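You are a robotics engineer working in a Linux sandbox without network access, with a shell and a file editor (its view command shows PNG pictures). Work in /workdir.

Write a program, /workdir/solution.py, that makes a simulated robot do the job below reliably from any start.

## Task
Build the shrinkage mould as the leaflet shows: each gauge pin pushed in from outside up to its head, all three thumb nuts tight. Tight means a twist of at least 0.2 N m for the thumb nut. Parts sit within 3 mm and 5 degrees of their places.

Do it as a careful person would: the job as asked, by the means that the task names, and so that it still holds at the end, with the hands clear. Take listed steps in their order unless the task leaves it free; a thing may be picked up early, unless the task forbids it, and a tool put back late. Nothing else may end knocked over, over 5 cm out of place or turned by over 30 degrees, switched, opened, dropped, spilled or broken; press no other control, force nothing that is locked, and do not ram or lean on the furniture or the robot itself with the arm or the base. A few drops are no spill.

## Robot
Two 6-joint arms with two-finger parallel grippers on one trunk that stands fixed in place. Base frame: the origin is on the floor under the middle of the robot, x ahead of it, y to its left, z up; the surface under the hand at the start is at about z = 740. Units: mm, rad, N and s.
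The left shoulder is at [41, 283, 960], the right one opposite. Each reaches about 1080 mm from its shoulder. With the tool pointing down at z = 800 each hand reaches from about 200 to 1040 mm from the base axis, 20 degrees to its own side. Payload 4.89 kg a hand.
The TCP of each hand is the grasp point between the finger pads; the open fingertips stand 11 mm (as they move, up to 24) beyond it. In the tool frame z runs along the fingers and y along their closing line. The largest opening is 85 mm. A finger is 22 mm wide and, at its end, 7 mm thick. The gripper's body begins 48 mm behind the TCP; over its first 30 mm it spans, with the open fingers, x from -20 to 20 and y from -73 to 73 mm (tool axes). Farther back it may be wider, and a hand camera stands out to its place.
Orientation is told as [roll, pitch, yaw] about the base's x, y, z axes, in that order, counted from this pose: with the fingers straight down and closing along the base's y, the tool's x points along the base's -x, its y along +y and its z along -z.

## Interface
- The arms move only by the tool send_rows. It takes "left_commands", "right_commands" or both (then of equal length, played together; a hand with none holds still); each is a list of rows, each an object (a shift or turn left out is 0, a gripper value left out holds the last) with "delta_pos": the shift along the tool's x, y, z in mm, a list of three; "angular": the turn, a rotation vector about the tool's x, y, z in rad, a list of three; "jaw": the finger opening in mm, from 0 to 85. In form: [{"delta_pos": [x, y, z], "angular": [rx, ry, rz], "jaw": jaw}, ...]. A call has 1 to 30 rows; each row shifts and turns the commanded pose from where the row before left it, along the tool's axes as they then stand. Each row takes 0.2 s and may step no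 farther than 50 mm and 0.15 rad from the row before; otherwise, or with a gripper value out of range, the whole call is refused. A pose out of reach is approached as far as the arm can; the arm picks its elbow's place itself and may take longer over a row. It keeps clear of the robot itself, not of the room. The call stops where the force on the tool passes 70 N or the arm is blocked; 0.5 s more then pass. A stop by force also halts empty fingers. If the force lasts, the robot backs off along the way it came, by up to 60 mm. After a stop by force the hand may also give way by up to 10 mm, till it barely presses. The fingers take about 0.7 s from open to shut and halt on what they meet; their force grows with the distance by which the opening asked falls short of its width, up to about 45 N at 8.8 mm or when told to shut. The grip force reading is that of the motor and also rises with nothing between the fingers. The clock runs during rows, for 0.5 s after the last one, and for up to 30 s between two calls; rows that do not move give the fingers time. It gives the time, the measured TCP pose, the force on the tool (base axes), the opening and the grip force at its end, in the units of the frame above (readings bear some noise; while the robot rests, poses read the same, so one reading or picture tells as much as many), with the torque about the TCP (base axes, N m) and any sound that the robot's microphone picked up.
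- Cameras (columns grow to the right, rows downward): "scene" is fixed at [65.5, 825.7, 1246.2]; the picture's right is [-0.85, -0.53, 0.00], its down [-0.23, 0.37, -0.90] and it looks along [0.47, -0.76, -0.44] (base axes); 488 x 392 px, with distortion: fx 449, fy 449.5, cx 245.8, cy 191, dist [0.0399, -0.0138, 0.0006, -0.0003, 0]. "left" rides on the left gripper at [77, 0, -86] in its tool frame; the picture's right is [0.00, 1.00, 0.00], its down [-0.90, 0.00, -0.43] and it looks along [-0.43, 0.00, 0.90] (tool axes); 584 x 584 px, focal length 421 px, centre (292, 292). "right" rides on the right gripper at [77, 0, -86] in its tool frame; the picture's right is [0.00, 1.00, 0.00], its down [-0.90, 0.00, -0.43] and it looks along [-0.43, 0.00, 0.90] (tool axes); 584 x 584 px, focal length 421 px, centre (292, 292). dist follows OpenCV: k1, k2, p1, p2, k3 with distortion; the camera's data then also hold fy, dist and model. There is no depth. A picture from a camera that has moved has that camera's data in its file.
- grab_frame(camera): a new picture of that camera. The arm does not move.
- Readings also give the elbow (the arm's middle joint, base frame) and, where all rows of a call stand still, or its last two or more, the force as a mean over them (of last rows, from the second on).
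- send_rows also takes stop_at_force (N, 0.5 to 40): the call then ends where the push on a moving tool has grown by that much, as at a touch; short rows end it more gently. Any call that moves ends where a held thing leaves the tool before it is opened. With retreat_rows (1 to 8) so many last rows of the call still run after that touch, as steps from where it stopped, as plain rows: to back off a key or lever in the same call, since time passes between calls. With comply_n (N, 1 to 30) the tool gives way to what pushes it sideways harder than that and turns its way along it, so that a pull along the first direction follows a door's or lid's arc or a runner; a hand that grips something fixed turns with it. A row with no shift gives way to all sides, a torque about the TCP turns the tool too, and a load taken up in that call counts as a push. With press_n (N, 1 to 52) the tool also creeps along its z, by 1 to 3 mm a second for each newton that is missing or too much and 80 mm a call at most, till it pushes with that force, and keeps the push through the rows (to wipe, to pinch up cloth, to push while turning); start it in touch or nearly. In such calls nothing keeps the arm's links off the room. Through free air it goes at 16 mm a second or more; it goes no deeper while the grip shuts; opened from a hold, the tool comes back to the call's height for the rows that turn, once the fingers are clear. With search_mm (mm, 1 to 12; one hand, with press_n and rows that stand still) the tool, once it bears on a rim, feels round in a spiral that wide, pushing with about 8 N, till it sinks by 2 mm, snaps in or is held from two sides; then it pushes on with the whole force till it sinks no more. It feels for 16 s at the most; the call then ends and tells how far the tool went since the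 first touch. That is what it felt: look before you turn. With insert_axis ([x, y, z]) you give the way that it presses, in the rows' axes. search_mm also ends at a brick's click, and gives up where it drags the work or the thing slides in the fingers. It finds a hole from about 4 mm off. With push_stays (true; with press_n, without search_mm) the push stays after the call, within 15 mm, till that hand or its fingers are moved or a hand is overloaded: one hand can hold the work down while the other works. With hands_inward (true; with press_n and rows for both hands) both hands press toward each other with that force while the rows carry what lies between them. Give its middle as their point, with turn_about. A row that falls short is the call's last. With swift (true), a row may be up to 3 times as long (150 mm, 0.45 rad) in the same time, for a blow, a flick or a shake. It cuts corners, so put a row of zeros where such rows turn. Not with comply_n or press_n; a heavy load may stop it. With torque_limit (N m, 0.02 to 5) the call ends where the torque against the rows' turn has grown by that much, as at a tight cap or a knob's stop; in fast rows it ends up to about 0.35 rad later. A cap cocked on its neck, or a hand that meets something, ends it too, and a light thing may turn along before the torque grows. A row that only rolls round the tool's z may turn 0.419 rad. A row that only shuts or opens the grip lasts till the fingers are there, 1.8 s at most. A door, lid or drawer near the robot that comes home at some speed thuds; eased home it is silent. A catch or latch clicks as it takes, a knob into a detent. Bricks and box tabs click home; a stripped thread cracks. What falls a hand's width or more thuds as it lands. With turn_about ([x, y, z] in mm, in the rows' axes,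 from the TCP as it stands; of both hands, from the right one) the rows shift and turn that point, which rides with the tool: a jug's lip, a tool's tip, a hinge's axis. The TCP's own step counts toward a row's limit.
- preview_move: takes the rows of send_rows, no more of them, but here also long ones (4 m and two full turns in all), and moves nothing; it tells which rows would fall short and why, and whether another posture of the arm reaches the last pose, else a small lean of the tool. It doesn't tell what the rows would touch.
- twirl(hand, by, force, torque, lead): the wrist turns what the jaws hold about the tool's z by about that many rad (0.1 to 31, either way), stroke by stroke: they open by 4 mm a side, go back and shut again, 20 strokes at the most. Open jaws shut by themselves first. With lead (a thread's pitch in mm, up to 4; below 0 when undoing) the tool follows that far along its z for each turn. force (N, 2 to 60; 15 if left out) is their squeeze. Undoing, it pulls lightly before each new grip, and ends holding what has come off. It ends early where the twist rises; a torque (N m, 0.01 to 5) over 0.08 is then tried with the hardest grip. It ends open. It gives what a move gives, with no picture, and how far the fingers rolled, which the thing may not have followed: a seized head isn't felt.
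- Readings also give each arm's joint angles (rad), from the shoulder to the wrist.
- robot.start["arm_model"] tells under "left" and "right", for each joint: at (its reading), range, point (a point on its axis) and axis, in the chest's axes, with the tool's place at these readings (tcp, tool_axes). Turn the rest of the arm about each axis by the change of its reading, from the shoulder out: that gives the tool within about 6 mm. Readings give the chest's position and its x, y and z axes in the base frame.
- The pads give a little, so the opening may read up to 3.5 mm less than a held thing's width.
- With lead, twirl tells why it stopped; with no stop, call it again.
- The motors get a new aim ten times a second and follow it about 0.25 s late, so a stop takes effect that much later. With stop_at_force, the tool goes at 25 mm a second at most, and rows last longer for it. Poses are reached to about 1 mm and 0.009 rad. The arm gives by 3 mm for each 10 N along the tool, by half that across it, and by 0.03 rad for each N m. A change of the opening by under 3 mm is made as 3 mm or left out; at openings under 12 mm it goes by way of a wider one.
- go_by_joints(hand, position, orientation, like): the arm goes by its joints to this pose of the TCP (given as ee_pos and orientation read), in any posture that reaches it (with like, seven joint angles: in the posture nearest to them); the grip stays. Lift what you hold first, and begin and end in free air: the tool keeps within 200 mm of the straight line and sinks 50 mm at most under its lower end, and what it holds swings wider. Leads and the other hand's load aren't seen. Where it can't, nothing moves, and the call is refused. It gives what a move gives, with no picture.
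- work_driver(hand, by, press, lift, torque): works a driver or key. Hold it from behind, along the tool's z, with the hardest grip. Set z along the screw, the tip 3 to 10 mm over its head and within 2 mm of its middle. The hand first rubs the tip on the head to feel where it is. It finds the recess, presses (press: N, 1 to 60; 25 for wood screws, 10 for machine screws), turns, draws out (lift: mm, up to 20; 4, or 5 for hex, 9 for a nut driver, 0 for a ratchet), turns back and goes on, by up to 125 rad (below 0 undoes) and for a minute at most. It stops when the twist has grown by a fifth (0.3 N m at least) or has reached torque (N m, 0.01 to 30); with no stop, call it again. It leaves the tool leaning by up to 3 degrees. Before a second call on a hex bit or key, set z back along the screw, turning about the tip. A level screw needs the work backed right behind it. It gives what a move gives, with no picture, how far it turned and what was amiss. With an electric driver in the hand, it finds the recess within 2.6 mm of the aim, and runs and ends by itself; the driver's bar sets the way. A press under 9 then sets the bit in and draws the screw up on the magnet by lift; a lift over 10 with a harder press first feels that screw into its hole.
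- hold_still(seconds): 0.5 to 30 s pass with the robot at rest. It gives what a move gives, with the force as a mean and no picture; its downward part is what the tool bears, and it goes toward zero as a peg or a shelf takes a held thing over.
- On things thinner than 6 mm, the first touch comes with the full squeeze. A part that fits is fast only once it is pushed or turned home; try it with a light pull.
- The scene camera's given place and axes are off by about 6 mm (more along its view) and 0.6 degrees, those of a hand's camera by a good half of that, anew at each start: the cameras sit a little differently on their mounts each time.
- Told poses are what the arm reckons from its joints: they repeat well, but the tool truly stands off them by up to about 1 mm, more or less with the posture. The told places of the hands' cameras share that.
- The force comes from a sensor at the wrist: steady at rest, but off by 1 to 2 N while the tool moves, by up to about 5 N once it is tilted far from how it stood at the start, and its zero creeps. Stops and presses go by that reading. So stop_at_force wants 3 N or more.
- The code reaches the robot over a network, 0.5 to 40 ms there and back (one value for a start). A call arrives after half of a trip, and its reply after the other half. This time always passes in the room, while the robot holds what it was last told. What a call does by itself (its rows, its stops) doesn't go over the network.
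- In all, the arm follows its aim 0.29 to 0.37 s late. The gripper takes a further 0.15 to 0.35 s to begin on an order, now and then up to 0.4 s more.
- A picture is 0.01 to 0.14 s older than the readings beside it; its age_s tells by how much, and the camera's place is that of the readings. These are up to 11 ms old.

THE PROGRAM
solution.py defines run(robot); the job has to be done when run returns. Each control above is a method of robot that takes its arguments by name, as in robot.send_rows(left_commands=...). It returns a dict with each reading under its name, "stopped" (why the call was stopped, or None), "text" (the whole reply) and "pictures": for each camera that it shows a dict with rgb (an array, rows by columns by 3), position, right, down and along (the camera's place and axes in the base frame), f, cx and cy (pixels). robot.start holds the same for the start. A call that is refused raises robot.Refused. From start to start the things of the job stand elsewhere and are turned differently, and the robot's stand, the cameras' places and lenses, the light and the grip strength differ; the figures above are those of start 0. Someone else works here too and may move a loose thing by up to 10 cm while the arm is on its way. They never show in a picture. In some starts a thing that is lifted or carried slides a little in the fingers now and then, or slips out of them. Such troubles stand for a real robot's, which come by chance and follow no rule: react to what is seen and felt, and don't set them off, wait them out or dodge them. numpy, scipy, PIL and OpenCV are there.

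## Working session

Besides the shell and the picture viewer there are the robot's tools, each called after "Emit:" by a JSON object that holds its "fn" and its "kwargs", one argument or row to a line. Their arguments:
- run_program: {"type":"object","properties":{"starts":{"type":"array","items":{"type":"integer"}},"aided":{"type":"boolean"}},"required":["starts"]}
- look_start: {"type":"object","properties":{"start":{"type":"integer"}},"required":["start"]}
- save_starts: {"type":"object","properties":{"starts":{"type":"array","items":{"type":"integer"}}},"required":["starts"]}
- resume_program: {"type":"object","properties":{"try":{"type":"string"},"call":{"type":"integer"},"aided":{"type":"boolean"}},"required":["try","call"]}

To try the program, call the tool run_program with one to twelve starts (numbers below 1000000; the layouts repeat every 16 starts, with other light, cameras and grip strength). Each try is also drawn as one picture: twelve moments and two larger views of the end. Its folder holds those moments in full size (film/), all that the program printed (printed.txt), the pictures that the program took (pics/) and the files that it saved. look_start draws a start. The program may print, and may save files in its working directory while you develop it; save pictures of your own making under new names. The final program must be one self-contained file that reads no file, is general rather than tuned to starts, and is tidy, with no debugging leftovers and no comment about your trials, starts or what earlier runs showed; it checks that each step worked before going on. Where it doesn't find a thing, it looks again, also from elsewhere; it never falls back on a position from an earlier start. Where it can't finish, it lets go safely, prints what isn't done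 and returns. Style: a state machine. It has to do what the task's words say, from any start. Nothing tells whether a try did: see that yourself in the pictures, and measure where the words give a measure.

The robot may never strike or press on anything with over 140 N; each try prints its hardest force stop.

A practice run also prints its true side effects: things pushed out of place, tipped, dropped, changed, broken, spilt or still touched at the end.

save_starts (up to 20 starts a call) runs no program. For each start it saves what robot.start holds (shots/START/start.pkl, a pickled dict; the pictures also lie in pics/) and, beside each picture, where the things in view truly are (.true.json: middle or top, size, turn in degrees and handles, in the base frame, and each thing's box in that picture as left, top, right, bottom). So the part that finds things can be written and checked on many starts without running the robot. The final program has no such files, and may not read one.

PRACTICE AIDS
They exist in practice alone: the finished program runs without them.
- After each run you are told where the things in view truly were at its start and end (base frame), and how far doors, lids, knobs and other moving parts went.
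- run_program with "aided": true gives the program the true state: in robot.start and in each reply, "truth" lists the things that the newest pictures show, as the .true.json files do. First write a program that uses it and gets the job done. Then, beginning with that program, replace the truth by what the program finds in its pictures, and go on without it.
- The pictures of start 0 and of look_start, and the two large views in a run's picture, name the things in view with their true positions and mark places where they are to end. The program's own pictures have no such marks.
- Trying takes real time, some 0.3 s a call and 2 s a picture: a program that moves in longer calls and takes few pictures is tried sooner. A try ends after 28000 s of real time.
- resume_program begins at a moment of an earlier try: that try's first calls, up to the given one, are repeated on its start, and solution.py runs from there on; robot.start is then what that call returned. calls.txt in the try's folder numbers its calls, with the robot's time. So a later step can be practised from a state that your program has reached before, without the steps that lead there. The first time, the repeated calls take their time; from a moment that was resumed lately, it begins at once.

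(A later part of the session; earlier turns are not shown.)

Emit:
{"fn": "run_program", "kwargs": {
  "starts": [1,2,3,6,7,9]
}}

```text
start 1: the program ran to its end; ended at 1536 s after 561 calls; force stops 0; side effects: none; picture: runs/009_start1/film.png
truly, at the start (base frame, mm): mould base middle [745.0, -34.0, 778.0], turned 92.0 degrees; mould wall middle [674.0, -290.0, 768.0], turned -90.0 degrees; mould wall middle [720.0, -290.0, 768.0], turned -90.0 degrees; mould wall middle [766.0, -290.0, 768.0], turned -90.0 degrees; mould wall middle [812.0, -290.0, 768.0], turned -90.0 degrees; end block middle [869.0, -286.0, 760.0], turned 26.0 degrees; gauge pin middle [591.0, 436.0, 748.0], turned -22.0 degrees; end block middle [571.0, 34.0, 760.0], turned 132.0 degrees; gauge pin middle [461.0, 243.0, 748.0], turned -99.0 degrees; end block middle [564.0, -546.0, 760.0], turned -95.0 degrees; gauge pin middle [519.0, 143.0, 748.0], turned 134.0 degrees; end block middle [604.0, -317.0, 760.0], turned 29.0 degrees; gauge pin middle [603.0, -398.0, 748.0], turned -157.0 degrees; end block middle [713.0, -482.0, 760.0], turned -105.0 degrees; gauge pin middle [533.0, -82.0, 748.0], turned 68.0 degrees; end block middle [696.0, -434.0, 760.0], turned 96.0 degrees
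truly, at the end (base frame, mm): mould base middle [745.0, -34.0, 778.0], turned 92.0 degrees; mould wall middle [771.0, -33.0, 776.0], turned -88.0 degrees; mould wall middle [671.0, -36.0, 776.0], turned -88.0 degrees; mould wall middle [721.0, -34.0, 776.0], turned -88.0 degrees; end block middle [742.0, 55.0, 776.0], turned -88.0 degrees; end block middle [749.0, -123.0, 776.0], turned 92.0 degrees; gauge pin middle [742.0, 57.0, 776.0], turned 92.0 degrees; end block middle [699.0, -124.0, 776.0], turned -88.0 degrees; gauge pin middle [693.0, 54.0, 776.0], turned 92.0 degrees; end block middle [693.0, 53.0, 776.0], turned 92.0 degrees; gauge pin middle [749.0, -125.0, 776.0], turned -88.0 degrees; filling frame middle [746.0, -34.0, 810.0], turned 92.0 degrees; thumb nut middle [857.0, -90.0, 820.0], turned 51.0 degrees; thumb nut middle [635.0, -38.0, 820.0], turned 71.0 degrees
pick: the fingers did not shut on the nut
carry: the nut slipped out of the fingers
carry: the nut slipped out of the fingers
The mould is built.

start 2: the program ran to its end; ended at 1611 s after 801 calls; force stops 0; side effects: none; picture: runs/009_start2/film.png
truly, at the start (base frame, mm): mould base middle [525.0, -50.0, 778.0], turned -90.0 degrees; mould wall middle [519.0, -342.0, 768.0], turned -92.0 degrees; mould wall middle [597.0, -293.0, 768.0], turned -77.0 degrees; mould wall middle [720.0, -80.0, 760.0], turned -85.0 degrees; mould wall middle [657.0, -348.0, 768.0], turned -92.0 degrees; end block middle [727.0, -255.0, 760.0], turned -37.0 degrees; gauge pin middle [345.0, -14.0, 748.0], turned -111.0 degrees; end block middle [347.0, -102.0, 760.0], turned -146.0 degrees; gauge pin middle [332.0, 220.0, 756.0], turned 1.0 degrees; end block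 middle [727.0, -382.0, 760.0], turned -177.0 degrees; gauge pin middle [450.0, 316.0, 748.0], turned -91.0 degrees; end block middle [433.0, -496.0, 760.0], turned 8.0 degrees; gauge pin middle [409.0, -570.0, 748.0], turned 22.0 degrees; end block middle [647.0, -543.0, 760.0], turned -125.0 degrees; gauge pin middle [460.0, -231.0, 748.0], turned 103.0 degrees; end block middle [576.0, -540.0, 760.0], turned -82.0 degrees
truly, at the end (base frame, mm): mould base middle [525.0, -50.0, 778.0], turned -90.0 degrees; mould wall middle [550.0, -50.0, 776.0], turned 90.0 degrees; mould wall middle [600.0, -50.0, 776.0], turned 90.0 degrees; mould wall middle [450.0, -50.0, 776.0], turned 90.0 degrees; mould wall middle [500.0, -50.0, 776.0], turned 90.0 degrees; end block middle [525.0, 39.0, 776.0], turned -90.0 degrees; gauge pin middle [576.0, 40.0, 776.0], turned 90.0 degrees; end block middle [476.0, 39.0, 776.0], turned 90.0 degrees; gauge pin middle [526.0, 40.0, 776.0], turned 90.0 degrees; gauge pin middle [476.0, 40.0, 776.0], turned 90.0 degrees; end block middle [576.0, 39.0, 776.0], turned -90.0 degrees; filling frame middle [526.0, -50.0, 810.0], turned -90.0 degrees; thumb nut middle [584.0, 180.0, 758.0], turned -15.0 degrees; thumb nut middle [635.0, -50.0, 820.0], turned -116.0 degrees; thumb nut middle [447.0, 163.0, 753.0], turned -122.0 degrees
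carry: the pin has slid in the fingers
check: the nut is not seen in its place
carry: the nut has slid in the fingers
start_nut: the left hand was stopped: the arm fell short
start_nut: the nut does not sit on its stud
Not done: 3 x nut

start 3: the program ran to its end; ended at 1316 s after 539 calls; force stops 0; side effects: none; picture: runs/009_start3/film.png
truly, at the start (base frame, mm): mould base middle [649.0, 111.0, 778.0], turned 93.0 degrees; mould wall middle [573.0, -178.0, 768.0], turned -90.0 degrees; mould wall middle [619.0, -178.0, 768.0], turned -90.0 degrees; mould wall middle [665.0, -178.0, 768.0], turned -90.0 degrees; mould wall middle [711.0, -178.0, 768.0], turned -90.0 degrees; end block middle [437.0, 167.0, 760.0], turned -39.0 degrees; gauge pin middle [393.0, 365.0, 756.0], turned -79.0 degrees; end block middle [668.0, -347.0, 760.0], turned -52.0 degrees; gauge pin middle [565.0, 609.0, 748.0], turned -52.0 degrees; end block middle [774.0, -133.0, 760.0], turned -7.0 degrees; gauge pin middle [473.0, 503.0, 748.0], turned -90.0 degrees; end block middle [361.0, -249.0, 760.0], turned 5.0 degrees; gauge pin middle [610.0, -365.0, 748.0], turned 60.0 degrees; end block middle [461.0, 101.0, 760.0], turned 157.0 degrees; gauge pin middle [545.0, -428.0, 748.0], turned -79.0 degrees; end block middle [497.0, -307.0, 760.0], turned 61.0 degrees
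truly, at the end (base frame, mm): mould base middle [649.0, 111.0, 778.0], turned 93.0 degrees; mould wall middle [724.0, 116.0, 776.0], turned -87.0 degrees; mould wall middle [624.0, 110.0, 776.0], turned -87.0 degrees; mould wall middle [674.0, 113.0, 776.0], turned -87.0 degrees; mould wall middle [574.0, 107.0, 776.0], turned -87.0 degrees; end block middle [594.0, 197.0, 776.0], turned 93.0 degrees; gauge pin middle [654.0, 21.0, 776.0], turned -87.0 degrees; end block middle [654.0, 23.0, 776.0], turned -87.0 degrees; end block middle [643.0, 200.0, 776.0], turned -87.0 degrees; end block middle [694.0, 203.0, 776.0], turned -87.0 degrees; gauge pin middle [704.0, 24.0, 776.0], turned -87.0 degrees; end block middle [604.0, 20.0, 776.0], turned 93.0 degrees; gauge pin middle [605.0, 18.0, 776.0], turned -87.0 degrees; end block middle [704.0, 26.0, 776.0], turned -87.0 degrees; filling frame middle [649.0, 112.0, 810.0], turned 93.0 degrees; thumb nut middle [539.0, 105.0, 820.0], turned -2.0 degrees
pick: the wall slipped out of the fingers
inspect: the pin is not where it was
carry: the left hand has no clear way
carry: the left hand has no clear way
carry: the left hand has no clear way
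carry: the left hand has no clear way
carry: the left hand has no clear way
carry: the left hand has no clear way
carry: the left hand has no clear way
carry: the left hand has no clear way
carry: the left hand has no clear way
carry: the left hand has no clear way
carry: the left hand has no clear way
carry: the left hand has no clear way
Not done: 1 x nut

start 6: the program ran to its end; ended at 1933 s after 851 calls; force stops 0; side effects: none; picture: runs/009_start6/film.png
truly, at the start (base frame, mm): mould base middle [575.0, 0.0, 778.0], turned -90.0 degrees; mould wall middle [545.0, -269.0, 760.0], turned 88.0 degrees; mould wall middle [774.0, -289.0, 760.0], turned 101.0 degrees; mould wall middle [666.0, -290.0, 768.0], turned -90.0 degrees; mould wall middle [712.0, -290.0, 768.0], turned -90.0 degrees; end block middle [510.0, -328.0, 760.0], turned -3.0 degrees; gauge pin middle [419.0, 140.0, 748.0], turned -109.0 degrees; end block middle [749.0, -7.0, 760.0], turned -160.0 degrees; gauge pin middle [551.0, 453.0, 748.0], turned 67.0 degrees; end block middle [578.0, -430.0, 760.0], turned 82.0 degrees; gauge pin middle [377.0, 122.0, 748.0], turned -93.0 degrees; end block middle [500.0, -451.0, 760.0], turned 98.0 degrees; gauge pin middle [641.0, -147.0, 748.0], turned -158.0 degrees; end block middle [731.0, -456.0, 760.0], turned 109.0 degrees; gauge pin middle [499.0, -398.0, 748.0], turned -64.0 degrees; end block middle [451.0, -501.0, 760.0], turned 112.0 degrees
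truly, at the end (base frame, mm): mould base middle [575.0, 0.0, 778.0], turned -90.0 degrees; mould wall middle [550.0, 0.0, 776.0], turned -90.0 degrees; mould wall middle [500.0, 0.0, 776.0], turned -90.0 degrees; mould wall middle [650.0, 0.0, 776.0], turned 90.0 degrees; mould wall middle [600.0, 0.0, 776.0], turned 90.0 degrees; end block middle [625.0, 89.0, 776.0], turned -90.0 degrees; gauge pin middle [575.0, -90.0, 776.0], turned -90.0 degrees; end block middle [575.0, -89.0, 776.0], turned 90.0 degrees; gauge pin middle [525.0, 90.0, 776.0], turned 90.0 degrees; end block middle [575.0, 89.0, 776.0], turned 90.0 degrees; gauge pin middle [575.0, 91.0, 776.0], turned 90.0 degrees; end block middle [525.0, 89.0, 776.0], turned 90.0 degrees; gauge pin middle [625.0, 91.0, 776.0], turned 90.0 degrees; end block middle [625.0, -89.0, 776.0], turned 90.0 degrees; filling frame middle [576.0, 0.0, 810.0], turned -90.0 degrees; thumb nut middle [560.0, 231.0, 758.0], turned -135.0 degrees
carry: the block slipped out of the fingers
start_pin: something is in the way of the pin
pick: the pin is not between the fingers as it should be
pick: the nut slipped out of the fingers
pick: the nut slipped out of the fingers
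pick: the nut slipped out of the fingers
carry: the nut slipped out of the fingers
check: the nut is not seen in its place
carry: the nut has slid in the fingers
carry: the nut has slid in the fingers
Not done: 2 x nut

start 7: the program ran to its end; ended at 1780 s after 661 calls; force stops 0; side effects: none; picture: runs/009_start7/film.png
truly, at the start (base frame, mm): mould base middle [580.0, -9.0, 778.0], turned -1.0 degrees; mould wall middle [595.0, -319.0, 760.0], turned 92.0 degrees; mould wall middle [692.0, -373.0, 768.0], turned 91.0 degrees; mould wall middle [716.0, -290.0, 768.0], turned -90.0 degrees; mould wall middle [881.0, -346.0, 760.0], turned 42.0 degrees; end block middle [739.0, -80.0, 760.0], turned 88.0 degrees; gauge pin middle [465.0, 333.0, 756.0], turned 5.0 degrees; end block middle [806.0, -14.0, 760.0], turned -128.0 degrees; gauge pin middle [708.0, 436.0, 748.0], turned -26.0 degrees; end block middle [458.0, -507.0, 760.0], turned -96.0 degrees; gauge pin middle [790.0, 64.0, 748.0], turned -86.0 degrees; end block middle [526.0, -522.0, 760.0], turned -83.0 degrees; gauge pin middle [535.0, -342.0, 748.0], turned 52.0 degrees; end block middle [561.0, -236.0, 760.0], turned 179.0 degrees; gauge pin middle [670.0, -514.0, 748.0], turned 119.0 degrees; end block middle [536.0, -422.0, 760.0], turned 113.0 degrees
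truly, at the end (base frame, mm): mould base middle [580.0, -9.0, 778.0], turned -1.0 degrees; mould wall middle [579.0, -85.0, 776.0], turned -1.0 degrees; end block middle [490.0, -59.0, 776.0], turned -1.0 degrees; end block middle [491.0, -9.0, 776.0], turned 180.0 degrees; end block middle [492.0, 41.0, 776.0], turned 179.0 degrees; gauge pin middle [488.0, -59.0, 776.0], turned 179.0 degrees; gauge pin middle [489.0, -9.0, 776.0], turned 179.0 degrees; gauge pin middle [490.0, 41.0, 776.0], turned 179.0 degrees; filling frame middle [580.0, -9.0, 810.0], turned 0.0 degrees; thumb nut middle [581.0, 101.0, 820.0], turned -178.0 degrees; thumb nut middle [638.0, -120.0, 820.0], turned 159.0 degrees; thumb nut middle [518.0, -119.0, 820.0], turned 150.0 degrees
pick: the fingers did not shut on the pin
check: the nut is not seen in its place
choose: no nut can be taken
choose: no nut can be taken
check: the nut is not seen in its place
The mould is built.

start 9: the program ran to its end; ended at 1528 s after 515 calls; force stops 0; side effects: none; picture: runs/009_start9/film.png
truly, at the start (base frame, mm): mould base middle [719.0, 46.0, 778.0], turned 95.0 degrees; mould wall middle [609.0, -305.0, 768.0], turned -91.0 degrees; mould wall middle [654.0, -306.0, 768.0], turned -91.0 degrees; mould wall middle [748.0, -248.0, 768.0], turned 89.0 degrees; mould wall middle [813.0, -318.0, 760.0], turned 102.0 degrees; end block middle [559.0, -452.0, 760.0], turned 172.0 degrees; gauge pin middle [479.0, 121.0, 748.0], turned 4.0 degrees; end block middle [509.0, -133.0, 760.0], turned -37.0 degrees; gauge pin middle [438.0, 301.0, 750.0], turned 142.0 degrees; end block middle [517.0, -563.0, 760.0], turned -18.0 degrees; gauge pin middle [438.0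, 160.0, 748.0], turned -7.0 degrees; end block middle [524.0, -53.0, 760.0], turned 158.0 degrees; gauge pin middle [506.0, 56.0, 748.0], turned 57.0 degrees; end block middle [593.0, -510.0, 760.0], turned -101.0 degrees; gauge pin middle [676.0, -130.0, 748.0], turned 39.0 degrees; end block middle [733.0, -481.0, 760.0], turned 149.0 degrees
truly, at the end (base frame, mm): mould base middle [719.0, 46.0, 778.0], turned 95.0 degrees; mould wall middle [695.0, 43.0, 776.0], turned -85.0 degrees; mould wall middle [745.0, 48.0, 776.0], turned -85.0 degrees; mould wall middle [794.0, 52.0, 776.0], turned 95.0 degrees; mould wall middle [645.0, 39.0, 776.0], turned 95.0 degrees; end block middle [778.0, -38.0, 776.0], turned -85.0 degrees; end block middle [678.0, -47.0, 776.0], turned 95.0 degrees; gauge pin middle [678.0, -49.0, 776.0], turned -85.0 degrees; end block middle [728.0, -42.0, 776.0], turned -85.0 degrees; gauge pin middle [778.0, -40.0, 776.0], turned -85.0 degrees; gauge pin middle [728.0, -45.0, 776.0], turned -85.0 degrees; filling frame middle [719.0, 46.0, 810.0], turned 95.0 degrees; thumb nut middle [823.0, 115.0, 820.0], turned 74.0 degrees; thumb nut middle [834.0, -4.0, 820.0], turned 136.0 degrees; thumb nut middle [610.0, 36.0, 820.0], turned 73.0 degrees
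The mould is built.
```

```bash
cd /workdir && ls runs | tail -20 && wc -l src/*.py
```

```text
005_start2
005_start3
005_start4
005_start5
005_start6
005_start7
006_start1
006_start12
006_start14
006_start4
007_start1
007_start3
008_start1
008_start12
009_start1
009_start2
009_start3
009_start6
009_start7
009_start9
    14 src/00_head.py
   220 src/10_geometry.py
    44 src/20_gripper.py
   174 src/30_views.py
    87 src/40_parts.py
   527 src/50_finding.py
   217 src/55_bench.py
   196 src/60_arms.py
   279 src/70_planning.py
   427 src/80_job.py
  2185 total
```

```bash
cd /workdir && cat src/80_job.py
```

```text
# --------------------------------------------------------------------------- the job

SURVEY_LEVEL = 1045.0
SURVEY = ((470, 340, 10), (470, 110, 10), (640, 200, 8), (780, 25, 0), (830, 150, 0), (850, 330, 0), (850, 520, 0),
          (670, 540, 8), (450, 540, 10))
LOOKOUTS = ((0, 25, 0), (0, 15, 25), (0, 15, -25), (40, -10, 0), (70, 25, 0), (-40, -10, 0), (-70, 25, 0),
            (0, -5, 0), (0, -25, 0), (60, -25, 0), (-60, -25, 0), (0, -15, 20), (0, -15, -20))
PARKING = (400, 660, 1060)
MOST_SETBACKS, MOST_REVIEWS, SEARCH_REACH = 12, 3, 210
NUT_PITCH, NUT_TORQUE = 1.25, 0.35


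def aimed_at(place, distance, yaw, pitch, roll):
    """The tool's pose that has a place in the clear upper middle of its camera's picture."""
    T = tool_pose((0, 0, 0), yaw, pitch, roll)
    return shifted(T, place - carry(T @ CAMERA_IN_TOOL, (0, -0.13 * distance, distance)))


class Job:
    """The state machine. Each state is a method that does one step, checks it, and gives the next state."""

    def __init__(self, robot):
        self.hands = [Hand(robot, side) for side in ("left", "right")]
        self.failures = (Trouble, robot.Refused, ArithmeticError, LookupError, ValueError)
        self.bench, self.move, self.busy, self.parked = Bench(), None, self.hands[0], set()
        self.setbacks, self.reviews, self.trouble_spot = 0, 0, None

    def run(self):
        state = self.survey
        DBG['bench'] = self.bench  #DBG
        if 'resume' in DBG: dbg_restore(self, DBG['resume']); state = self.choose  #DBG
        while state:
            dbg(f"[{state.__name__}]")  #DBG
            try:
                state = state()
            except self.failures as trouble:
                print(f"{state.__name__}: {trouble}")
                if not isinstance(trouble, Trouble): import traceback; dbg('CRASH', traceback.format_exc())  #DBG
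                dbg('TROUBLE', self.busy.side, self.busy.pose[:3, 3], self.busy.width, self.busy.clock)  #DBG
                self.setbacks += 1
                if self.trouble_spot is None:
                    self.trouble_spot = np.r_[self.busy.pose[:2, 3], BENCH]
                state = self.recover if self.setbacks < MOST_SETBACKS else self.finish

    # ----- moving and looking

    def park(self, hand):
        poses = Planner(self.bench).route(hand, tool_pose(PARKING * hand.arm.flip), OPEN)
        if poses is None:
            raise Trouble(f"the {hand.side} hand has no clear way out")
        hand.move(poses, jaw=OPEN)
        self.parked.add(hand)

    def other(self, hand):
        return self.hands[hand is self.hands[0]]

    def travel(self, hand, T, jaw=None):
        """Takes a hand to a pose over the top of everything, with the other hand out of the way."""
        if self.other(hand) not in self.parked and self.other(hand).load is None:
            self.park(self.other(hand))
        self.busy = hand
        self.parked.discard(hand)
        poses = Planner(self.bench).route(hand, T, jaw)
        if poses is None:
            raise Trouble(f"the {hand.side} hand has no clear way")
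        hand.move(poses, jaw=jaw)

    def hover(self, hand, T):
        return lifted(T, np.vstack([hand.outline(), gripper_skin(20)]), self.bench.ceiling())

    def views_of(self, hand, place, count, distances):
        """Views of a place from several sides. Each setback starts them from another side."""
        views, planner, first = [], Planner(self.bench), 2 * (self.setbacks // 2) % len(LOOKOUTS)
        for angles in LOOKOUTS[first:] + LOOKOUTS[:first]:
            for T in (aimed_at(place, distance, *angles) for distance in distances):
                if len(views) < count and planner.gap(hand, T, hand.outline(OPEN), 25) >= 25 and planner.route(hand, T):
                    self.travel(hand, T, OPEN)
                    views.append(hand.look())
                    break
        return views

    def look_twice(self, hand, hover):
        """A view from beside a hovering pose, and one from that pose itself."""
        planner, views = Planner(self.bench), []
        beside = [shifted(hover, about(UP, heading(hover)) @ (x, y, 10)) for x in (-35, 20) for y in (-65, 65)]
        beside = sorted(beside[:2], key=lambda T: apart(T, hand.aim)) + beside[2:]
        clear = (T for T in beside if planner.gap(hand, T, hand.outline(OPEN), 9) >= 9 and planner.route(hand, T))
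        for T in (next(clear, shifted(hover, 25 * UP)), hover):
            self.travel(hand, T, OPEN)
            views.append(hand.look())
        return views

    def nearest_hand(self, place):
        return self.busy if abs(place[1]) < 150 else self.hands[0 if place[1] > 0 else 1]

    # ----- getting to know the bench

    def survey(self):
        """Looks over the whole bench."""
        pictures, new = {hand: [] for hand in self.hands}, self.bench.spots is None
        offset = 25.0 * (self.setbacks % 3) * np.array([-1, 1, -1])
        for hand in self.hands:
            for x, y, pitch in SURVEY:
                T = tool_pose((offset + (x, y, SURVEY_LEVEL)) * hand.arm.flip, 0, pitch)
                if Planner(self.bench).route(hand, T):
                    self.travel(hand, T, OPEN)
                    pictures[hand].append(hand.picture())
        if new:
            self.get_bearings(pictures)
        views = [View(picture, hand.camera, OPEN) for hand in self.hands for picture in pictures[hand]]
        if new:
            self.bench.fixtures = find_leaflet(views) or self.bench.fixtures
            self.bench.find_upright_parts(views, BENCH_AREA)
            self.bench.find_fixtures(views)
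            self.bench.find_fallen_parts(views, BENCH_AREA)
        else:
            self.bench.take_stock(views, BENCH_AREA)
        dbg_things(self.bench)  #DBG
        return self.choose

    def get_bearings(self, pictures):
        """Finds the base, and learns from its dowels how each camera sits and how the arms differ."""
        views, found = {}, []
        for hand in self.hands:
            hand.camera.balance([picture["rgb"] for picture in pictures[hand]])
            views[hand] = [View(picture, hand.camera, OPEN) for picture in pictures[hand]]
        everything = sum(views.values(), [])
        base, self.bench.fixtures = find_dowel_pattern(everything), find_leaflet(everything)
        if base is None or not self.bench.fixtures:
            raise Trouble("the base or the leaflet is not to be seen")
        for hand in reversed(self.hands):
            close = self.views_of(hand, base[:3, 3], 6, (260, 320, 380))
            seen = calibrate(hand.camera, views[hand] + close, base)
            if seen is None:
                raise Trouble(f"the {hand.side} camera could not be calibrated")
            found.append(stud_side(close, seen))
            dbg(hand.side, len(close), found[-1][:3, 3], heading(found[-1]), hand.camera.mount[:3, 3])  #DBG
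        if turned(*found) > 3 or apart(*found) > 8:
            raise Trouble("the cameras don't agree about the base")
        self.bench.base = pose(np.r_[np.mean([T[:2, 3] for T in found], axis=0), BENCH], found[0][:3, :3])
        for hand, T in zip(reversed(self.hands), found):
            hand.allow_for(self.bench.base[:3, 3] - T[:3, 3])

    # ----- taking a part

    def choose(self):
        """Picks the next part in the leaflet's order, strays on the base first."""
        kind, self.trouble_spot = self.bench.next_kind(), None
        dbg_state(self)  #DBG
        if kind is None:
            return self.review
        things = self.bench.loose_of(kind)
        strays = [thing for thing in things if self.bench.lies_on_base(thing)]
        self.move = plan_move(self.bench, self.hands, strays) or plan_move(self.bench, self.hands, things)
        if self.move is None:
            self.trouble_spot = things[self.setbacks % len(things)].place if things else self.bench.base[:3, 3]
            raise Trouble(f"no {kind} can be taken")
        dbg_move(self.move)  #DBG
        return self.inspect

    def inspect(self):
        """Looks closely at the chosen part, and plans the move anew from where it truly is."""
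        _, hand, thing, grip, goal = self.move
        views = self.look_twice(hand, self.hover(hand, thing.T @ inverse(grip.held)))
        blockers = bodies_of(self.bench.things(thing))
        seen = seen_again(thing, views, blockers, (7, 5, 3, 2, 2))
        dbg_draw('inspect', views, [seen or thing])  #DBG
        if seen is None or refit(seen, views[-1:], blockers, (2,)).score < 0.7 * seen.score:
            self.bench.loose.remove(thing)
            self.trouble_spot = thing.place
            raise Trouble(f"the {thing.kind} is not where it was")
        dbg('   seen %.2f' % seen.score, seen.place - thing.place, 'yaw %.2f rise %.1f z %.1f' % (heading(seen.T) - heading(thing.T), math.degrees(math.asin(np.clip(seen.T[2, 0], -1, 1))), seen.place[2] - BENCH))  #DBG
        thing.T = self.bench.likeliest_pose(seen, thing)
        same = Planner(self.bench, thing).into_slot([hand], thing, np.inf) if goal.slot else None
        self.move = same or plan_move(self.bench, self.hands, [thing])
        if self.move is None:
            raise Trouble(f"the {thing.kind} can't be taken")
        dbg_move(self.move)  #DBG
        if self.move.hand is hand:
            return self.pick
        self.setbacks += 1
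        return self.inspect if self.setbacks < MOST_SETBACKS else self.finish

    def pick(self):
        _, hand, thing, grip, _ = self.move
        tool, started = thing.T @ inverse(grip.held), self.bench.started_slot(thing)
        self.travel(hand, self.hover(hand, tool), grip.opening)
        hand.move([shifted(tool, 45 * UP)])
        if not hand.feel(shifted(tool, 5 * UP), 6, 5):
            hand.feel(tool, 5, 2.5)
        if apart(hand.aim, tool) > 2:
            raise Trouble(f"the fingers met something on their way to the {thing.kind}")
        hand.take(thing, grip)
        self.bench.loose.remove(thing)
        if thing.kind in ROUND:
            view = hand.look()
            offset, plainness = brass_offset(hand.load, view)
            dbg('   taken %.1f %.2f' % (offset, plainness)); dbg_draw('taken', [view], [Thing(thing.kind, view.tool @ hand.load.T)])  #DBG
            if abs(offset) > 3.5 or plainness < 0.08:
                hand.release(RELEASE_SLACK)
                raise Trouble(f"the {thing.kind} is not between the fingers as it should be")
            hand.load.T = shifted(hand.load.T, offset * X_AXIS)
        if started and self.move.goal.slot:
            return self.push_home if thing.kind == "pin" else self.tighten
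        hand.move([shifted(hand.aim, 3 * UP), shifted(hand.aim, 10 * UP), self.hover(hand, hand.aim)], 15)
        return self.carry

    # ----- bringing it to its place

    def carry(self):
        """Brings the held part over its goal, and sees how it sits in the fingers and where the mould is."""
        _, hand, thing, grip, goal = self.move
        self.travel(hand, self.hover(hand, entry_of(thing.kind, goal) @ inverse(hand.load.T)))
        view = self.look_at_load()
        if goal.in_air:
            return self.hand_over
        if not goal.slot:
            return self.put_down
        in_base = inverse(self.bench.base) @ goal.T
        if not self.bench.place_base([view], [Thing(thing.kind, view.tool @ hand.load.T)]):
            raise Trouble("the mould is not where it was")
        goal = goal._replace(T=self.bench.base @ in_base)
        self.move = self.move._replace(goal=goal)
        if thing.kind not in ROUND and Planner(self.bench).putting(hand, thing, grip._replace(held=hand.load.T), goal) is None:
            raise Trouble(f"the {thing.kind} can't be set in as it now sits in the fingers")
        return {"pin": self.start_pin, "nut": self.start_nut}.get(thing.kind, self.seat)

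    def look_at_load(self):
        """Sees how the held part sits in the fingers. A pin or nut that has slid is not brought to its slot."""
        _, hand, thing, _, goal = self.move
        view = hand.look()
        if thing.kind in ROUND:
            offset, plainness = brass_offset(hand.load, view)
            dbg('   brass %.1f %.2f' % (offset, plainness))  #DBG
            unsure = abs(offset) > 0.9 or plainness < 0.08
        else:
            hand.load = seen_in_hand(hand.load, view)
            unsure = hand.load.score < 0.3
        dbg_draw('carry', [view], [Thing(hand.load.kind, view.tool @ hand.load.T), self.bench], 1)  #DBG
        if unsure and goal.slot:
            raise Trouble(f"the {thing.kind} has slid in the fingers")
        return view

    def tool_at(self, T):
        return T @ inverse(self.move.hand.load.T)

    def short_of_goal(self):
        """How far the held part still has to go: a pin along itself, anything else downward."""
        _, hand, thing, _, goal = self.move
        rest = (goal.T - hand.pose @ hand.load.T)[:3, 3]
        dbg('   rest', rest, hand.force)  #DBG
        return rest @ (goal.T[:3, 0] if thing.kind == "pin" and goal.slot else -UP)

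    def is_home(self):
        """Whether the held part is all the way in. If it seems not, it may just have slid in the fingers."""
        if self.short_of_goal() > 1.5 and self.move.thing.kind not in ROUND:
            self.look_at_load()
        return self.short_of_goal() < 1.8

    def lower(self, free, force):
        """Brings the held part down to its goal, feeling its way over the last part."""
        hand, tool = self.move.hand, self.tool_at(self.move.goal.T)
        hand.move([self.hover(hand, tool), shifted(tool, (free + 6) * UP)], 25)
        hand.feel(shifted(tool, -2.5 * UP), force, 2)

    def let_go(self, hand):
        hand.release(RELEASE_SLACK)
        hand.move([shifted(hand.aim, 8 * UP), self.hover(hand, shifted(hand.aim, 8 * UP))], 25)

    def put_down(self):
        _, hand, thing, _, goal = self.move
        self.lower(8, 4)
        self.short_of_goal()  #DBG
        self.bench.loose.append(Thing(thing.kind, goal.T))
        self.let_go(hand)
        self.setbacks += 1
        if self.setbacks >= MOST_SETBACKS:
            return self.finish
        return self.choose if self.trouble_spot is None else self.search

    def hand_over(self):
        """The other hand takes the held wall across its thickness, so that it can stand it up."""
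        giver, planner = self.move.hand, Planner(self.bench)
        hand = self.other(giver)
        grip, wall = planner.taking_over(hand, giver), Thing("wall", giver.pose @ giver.load.T)
        before = pose((0, 0, -75))
        self.travel(hand, wall.T @ inverse(grip.held) @ before, grip.opening)
        view = hand.look()
        fingers = Bodies([solid.placed(giver.pose) for solid in finger_solids(40) + HAND_SOLIDS])
        T, score = fit_edges([view], wall.shape, wall.T, (1, 1, 1, 1, 1, 1), (5, 3, 2), blockers=fingers)
        dbg('   handed %.2f' % score, (T - wall.T)[:3, 3], turned(T, wall.T)); dbg_draw('over', [view], [Thing('wall', T)], 1)  #DBG
        tool = T @ inverse(grip.held)
        if score < 0.3:
            raise Trouble("the wall is not seen in the other hand")
        try:
            hand.move([tool @ before, tool @ pose((0, 0, -35))], 15)
            if hand.feel(tool, 5, 5):
                raise Trouble("the fingers met the wall")
            hand.take(Thing("wall", T), grip)
        except Trouble:
            hand.move([tool @ before], 15)
            raise
        giver.release(20)
        giver.move([giver.aim @ before], 15)
        self.park(giver)
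        self.move = planner.onward(self.hands, hand, grip, slots=True)
        if self.move is None:
            raise Trouble("there is no place for the wall")
        dbg_move(self.move)  #DBG
        return self.carry

    def seat(self):
        """Sets a wall or a block on its dowels, or the frame on its studs."""
        _, hand, thing, _, _ = self.move
        self.lower(ENTRY[thing.kind], 12)
        if not self.is_home():
            hand.press(15, search_mm=3)
            if not self.is_home():
                raise Trouble(f"the {thing.kind} does not go down")
        self.let_go(hand)
        return self.check

    def start_pin(self):
        """Brings the held pin down in front of its hole."""
        _, hand, _, _, goal = self.move
        tool = self.tool_at(entry_of("pin", goal))
        hand.move([self.hover(hand, tool), shifted(tool, 25 * UP)], 25)
        if hand.feel(tool, 6, 5):
            raise Trouble("something is in the way of the pin")
        self.look_at_load()
        return self.push_home

    def push_home(self):
        _, hand, _, _, goal = self.move
        way = goal.T[:3, 0]
        hand.feel(shifted(hand.aim, way * (self.short_of_goal() + 3)), 12, 2)
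        if not self.is_home():
            hand.press(14, search_mm=3, insert_axis=(way @ hand.aim[:3, :3]).tolist())
            if not self.is_home():
                hand.move([shifted(hand.aim, -way * max(ENTRY["pin"] + 6 - self.short_of_goal(), 0))], 5)
                raise Trouble("the pin does not go in")
        self.let_go(hand)
        return self.check

    def start_nut(self):
        """Sets the held nut on its stud."""
        self.lower(ENTRY["nut"], 4)
        if not 2 < self.short_of_goal() < ENTRY["nut"] + 6:
            raise Trouble("the nut does not sit on its stud")
        return self.tighten

    def tighten(self):
        _, hand, _, _, goal = self.move
        held, hand.load = hand.load.T, None
        for _ in range(5):
            stopped = hand.call("twirl", hand=hand.side, by=31, torque=NUT_TORQUE, lead=NUT_PITCH)
            dbg('   twirled', (hand.pose @ held - goal.T)[:3, 3], hand.force)  #DBG
            if stopped:
                break
        self.let_go(hand)
        return self.check

    def check(self):
        """Sees whether the part that was just let go sits in its slot."""
        _, hand, thing, _, goal = self.move
        view = hand.look()
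        dbg('   clock %.0f' % hand.clock); dbg_draw('check', [view], [Thing(thing.kind, goal.T)])  #DBG
        if not self.bench.is_filled(goal.slot, [view]):
            raise Trouble(f"the {thing.kind} is not seen in its place")
        self.bench.fit(goal.slot)
        self.setbacks = 0
        return self.choose

    # ----- after a trouble

    def recover(self):
        """Gets the hands clear. A part that is still held is put down, to be taken afresh."""
        for hand in self.hands:
            hand.confirm_load()
        hand = self.other(self.busy) if self.other(self.busy).load else self.busy
        if hand.load is None:
            self.let_go(hand)
            return self.survey if self.bench.spots is None else self.search
        hand.move([self.hover(hand, shifted(hand.aim, UP))], 15)
        move = Planner(self.bench).onward(self.hands, hand, self.move.grip, slots=False)
        if move is None:
            hand.set_down_here()
            return self.recover
        self.move = move
        dbg_move(self.move)  #DBG
        return self.carry

    def search(self):
        """Looks round the place of a trouble, and over the whole bench if a part is still missing."""
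        spot = np.r_[self.trouble_spot[:2], BENCH + 10]
        views = self.views_of(self.nearest_hand(spot), spot, 4, (330, 280, 400))
        area = (spot[:2, None] + (-SEARCH_REACH, SEARCH_REACH)).ravel()
        self.bench.take_stock(views, area)
        dbg_draw('search', views, self.bench.things(), 1)  #DBG
        return self.survey if self.bench.missing_kinds() else self.choose

    # ----- the end

    def review(self):
        """Looks the finished mould over."""
        return self.finish

    def finish(self):
        """Lets go of what is held, takes the hands clear, and tells what isn't done."""
        for hand in self.hands:
            try:
                if hand.load:
                    hand.set_down_here()
                    self.let_go(hand)
                self.park(hand)
            except self.failures as trouble:
                print(f"finish: {trouble}")
        undone = [f"{len(self.bench.free_slots(kind))} x {kind}" for kind in SLOTS if self.bench.free_slots(kind)]
        print("Not done: " + ", ".join(undone) if undone else "The mould is built.")
        dbg('clock %.0f cpu %.0f' % (self.busy.clock, time.process_time()))  #DBG
        return None


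def run(robot):
    Job(robot).run()
```

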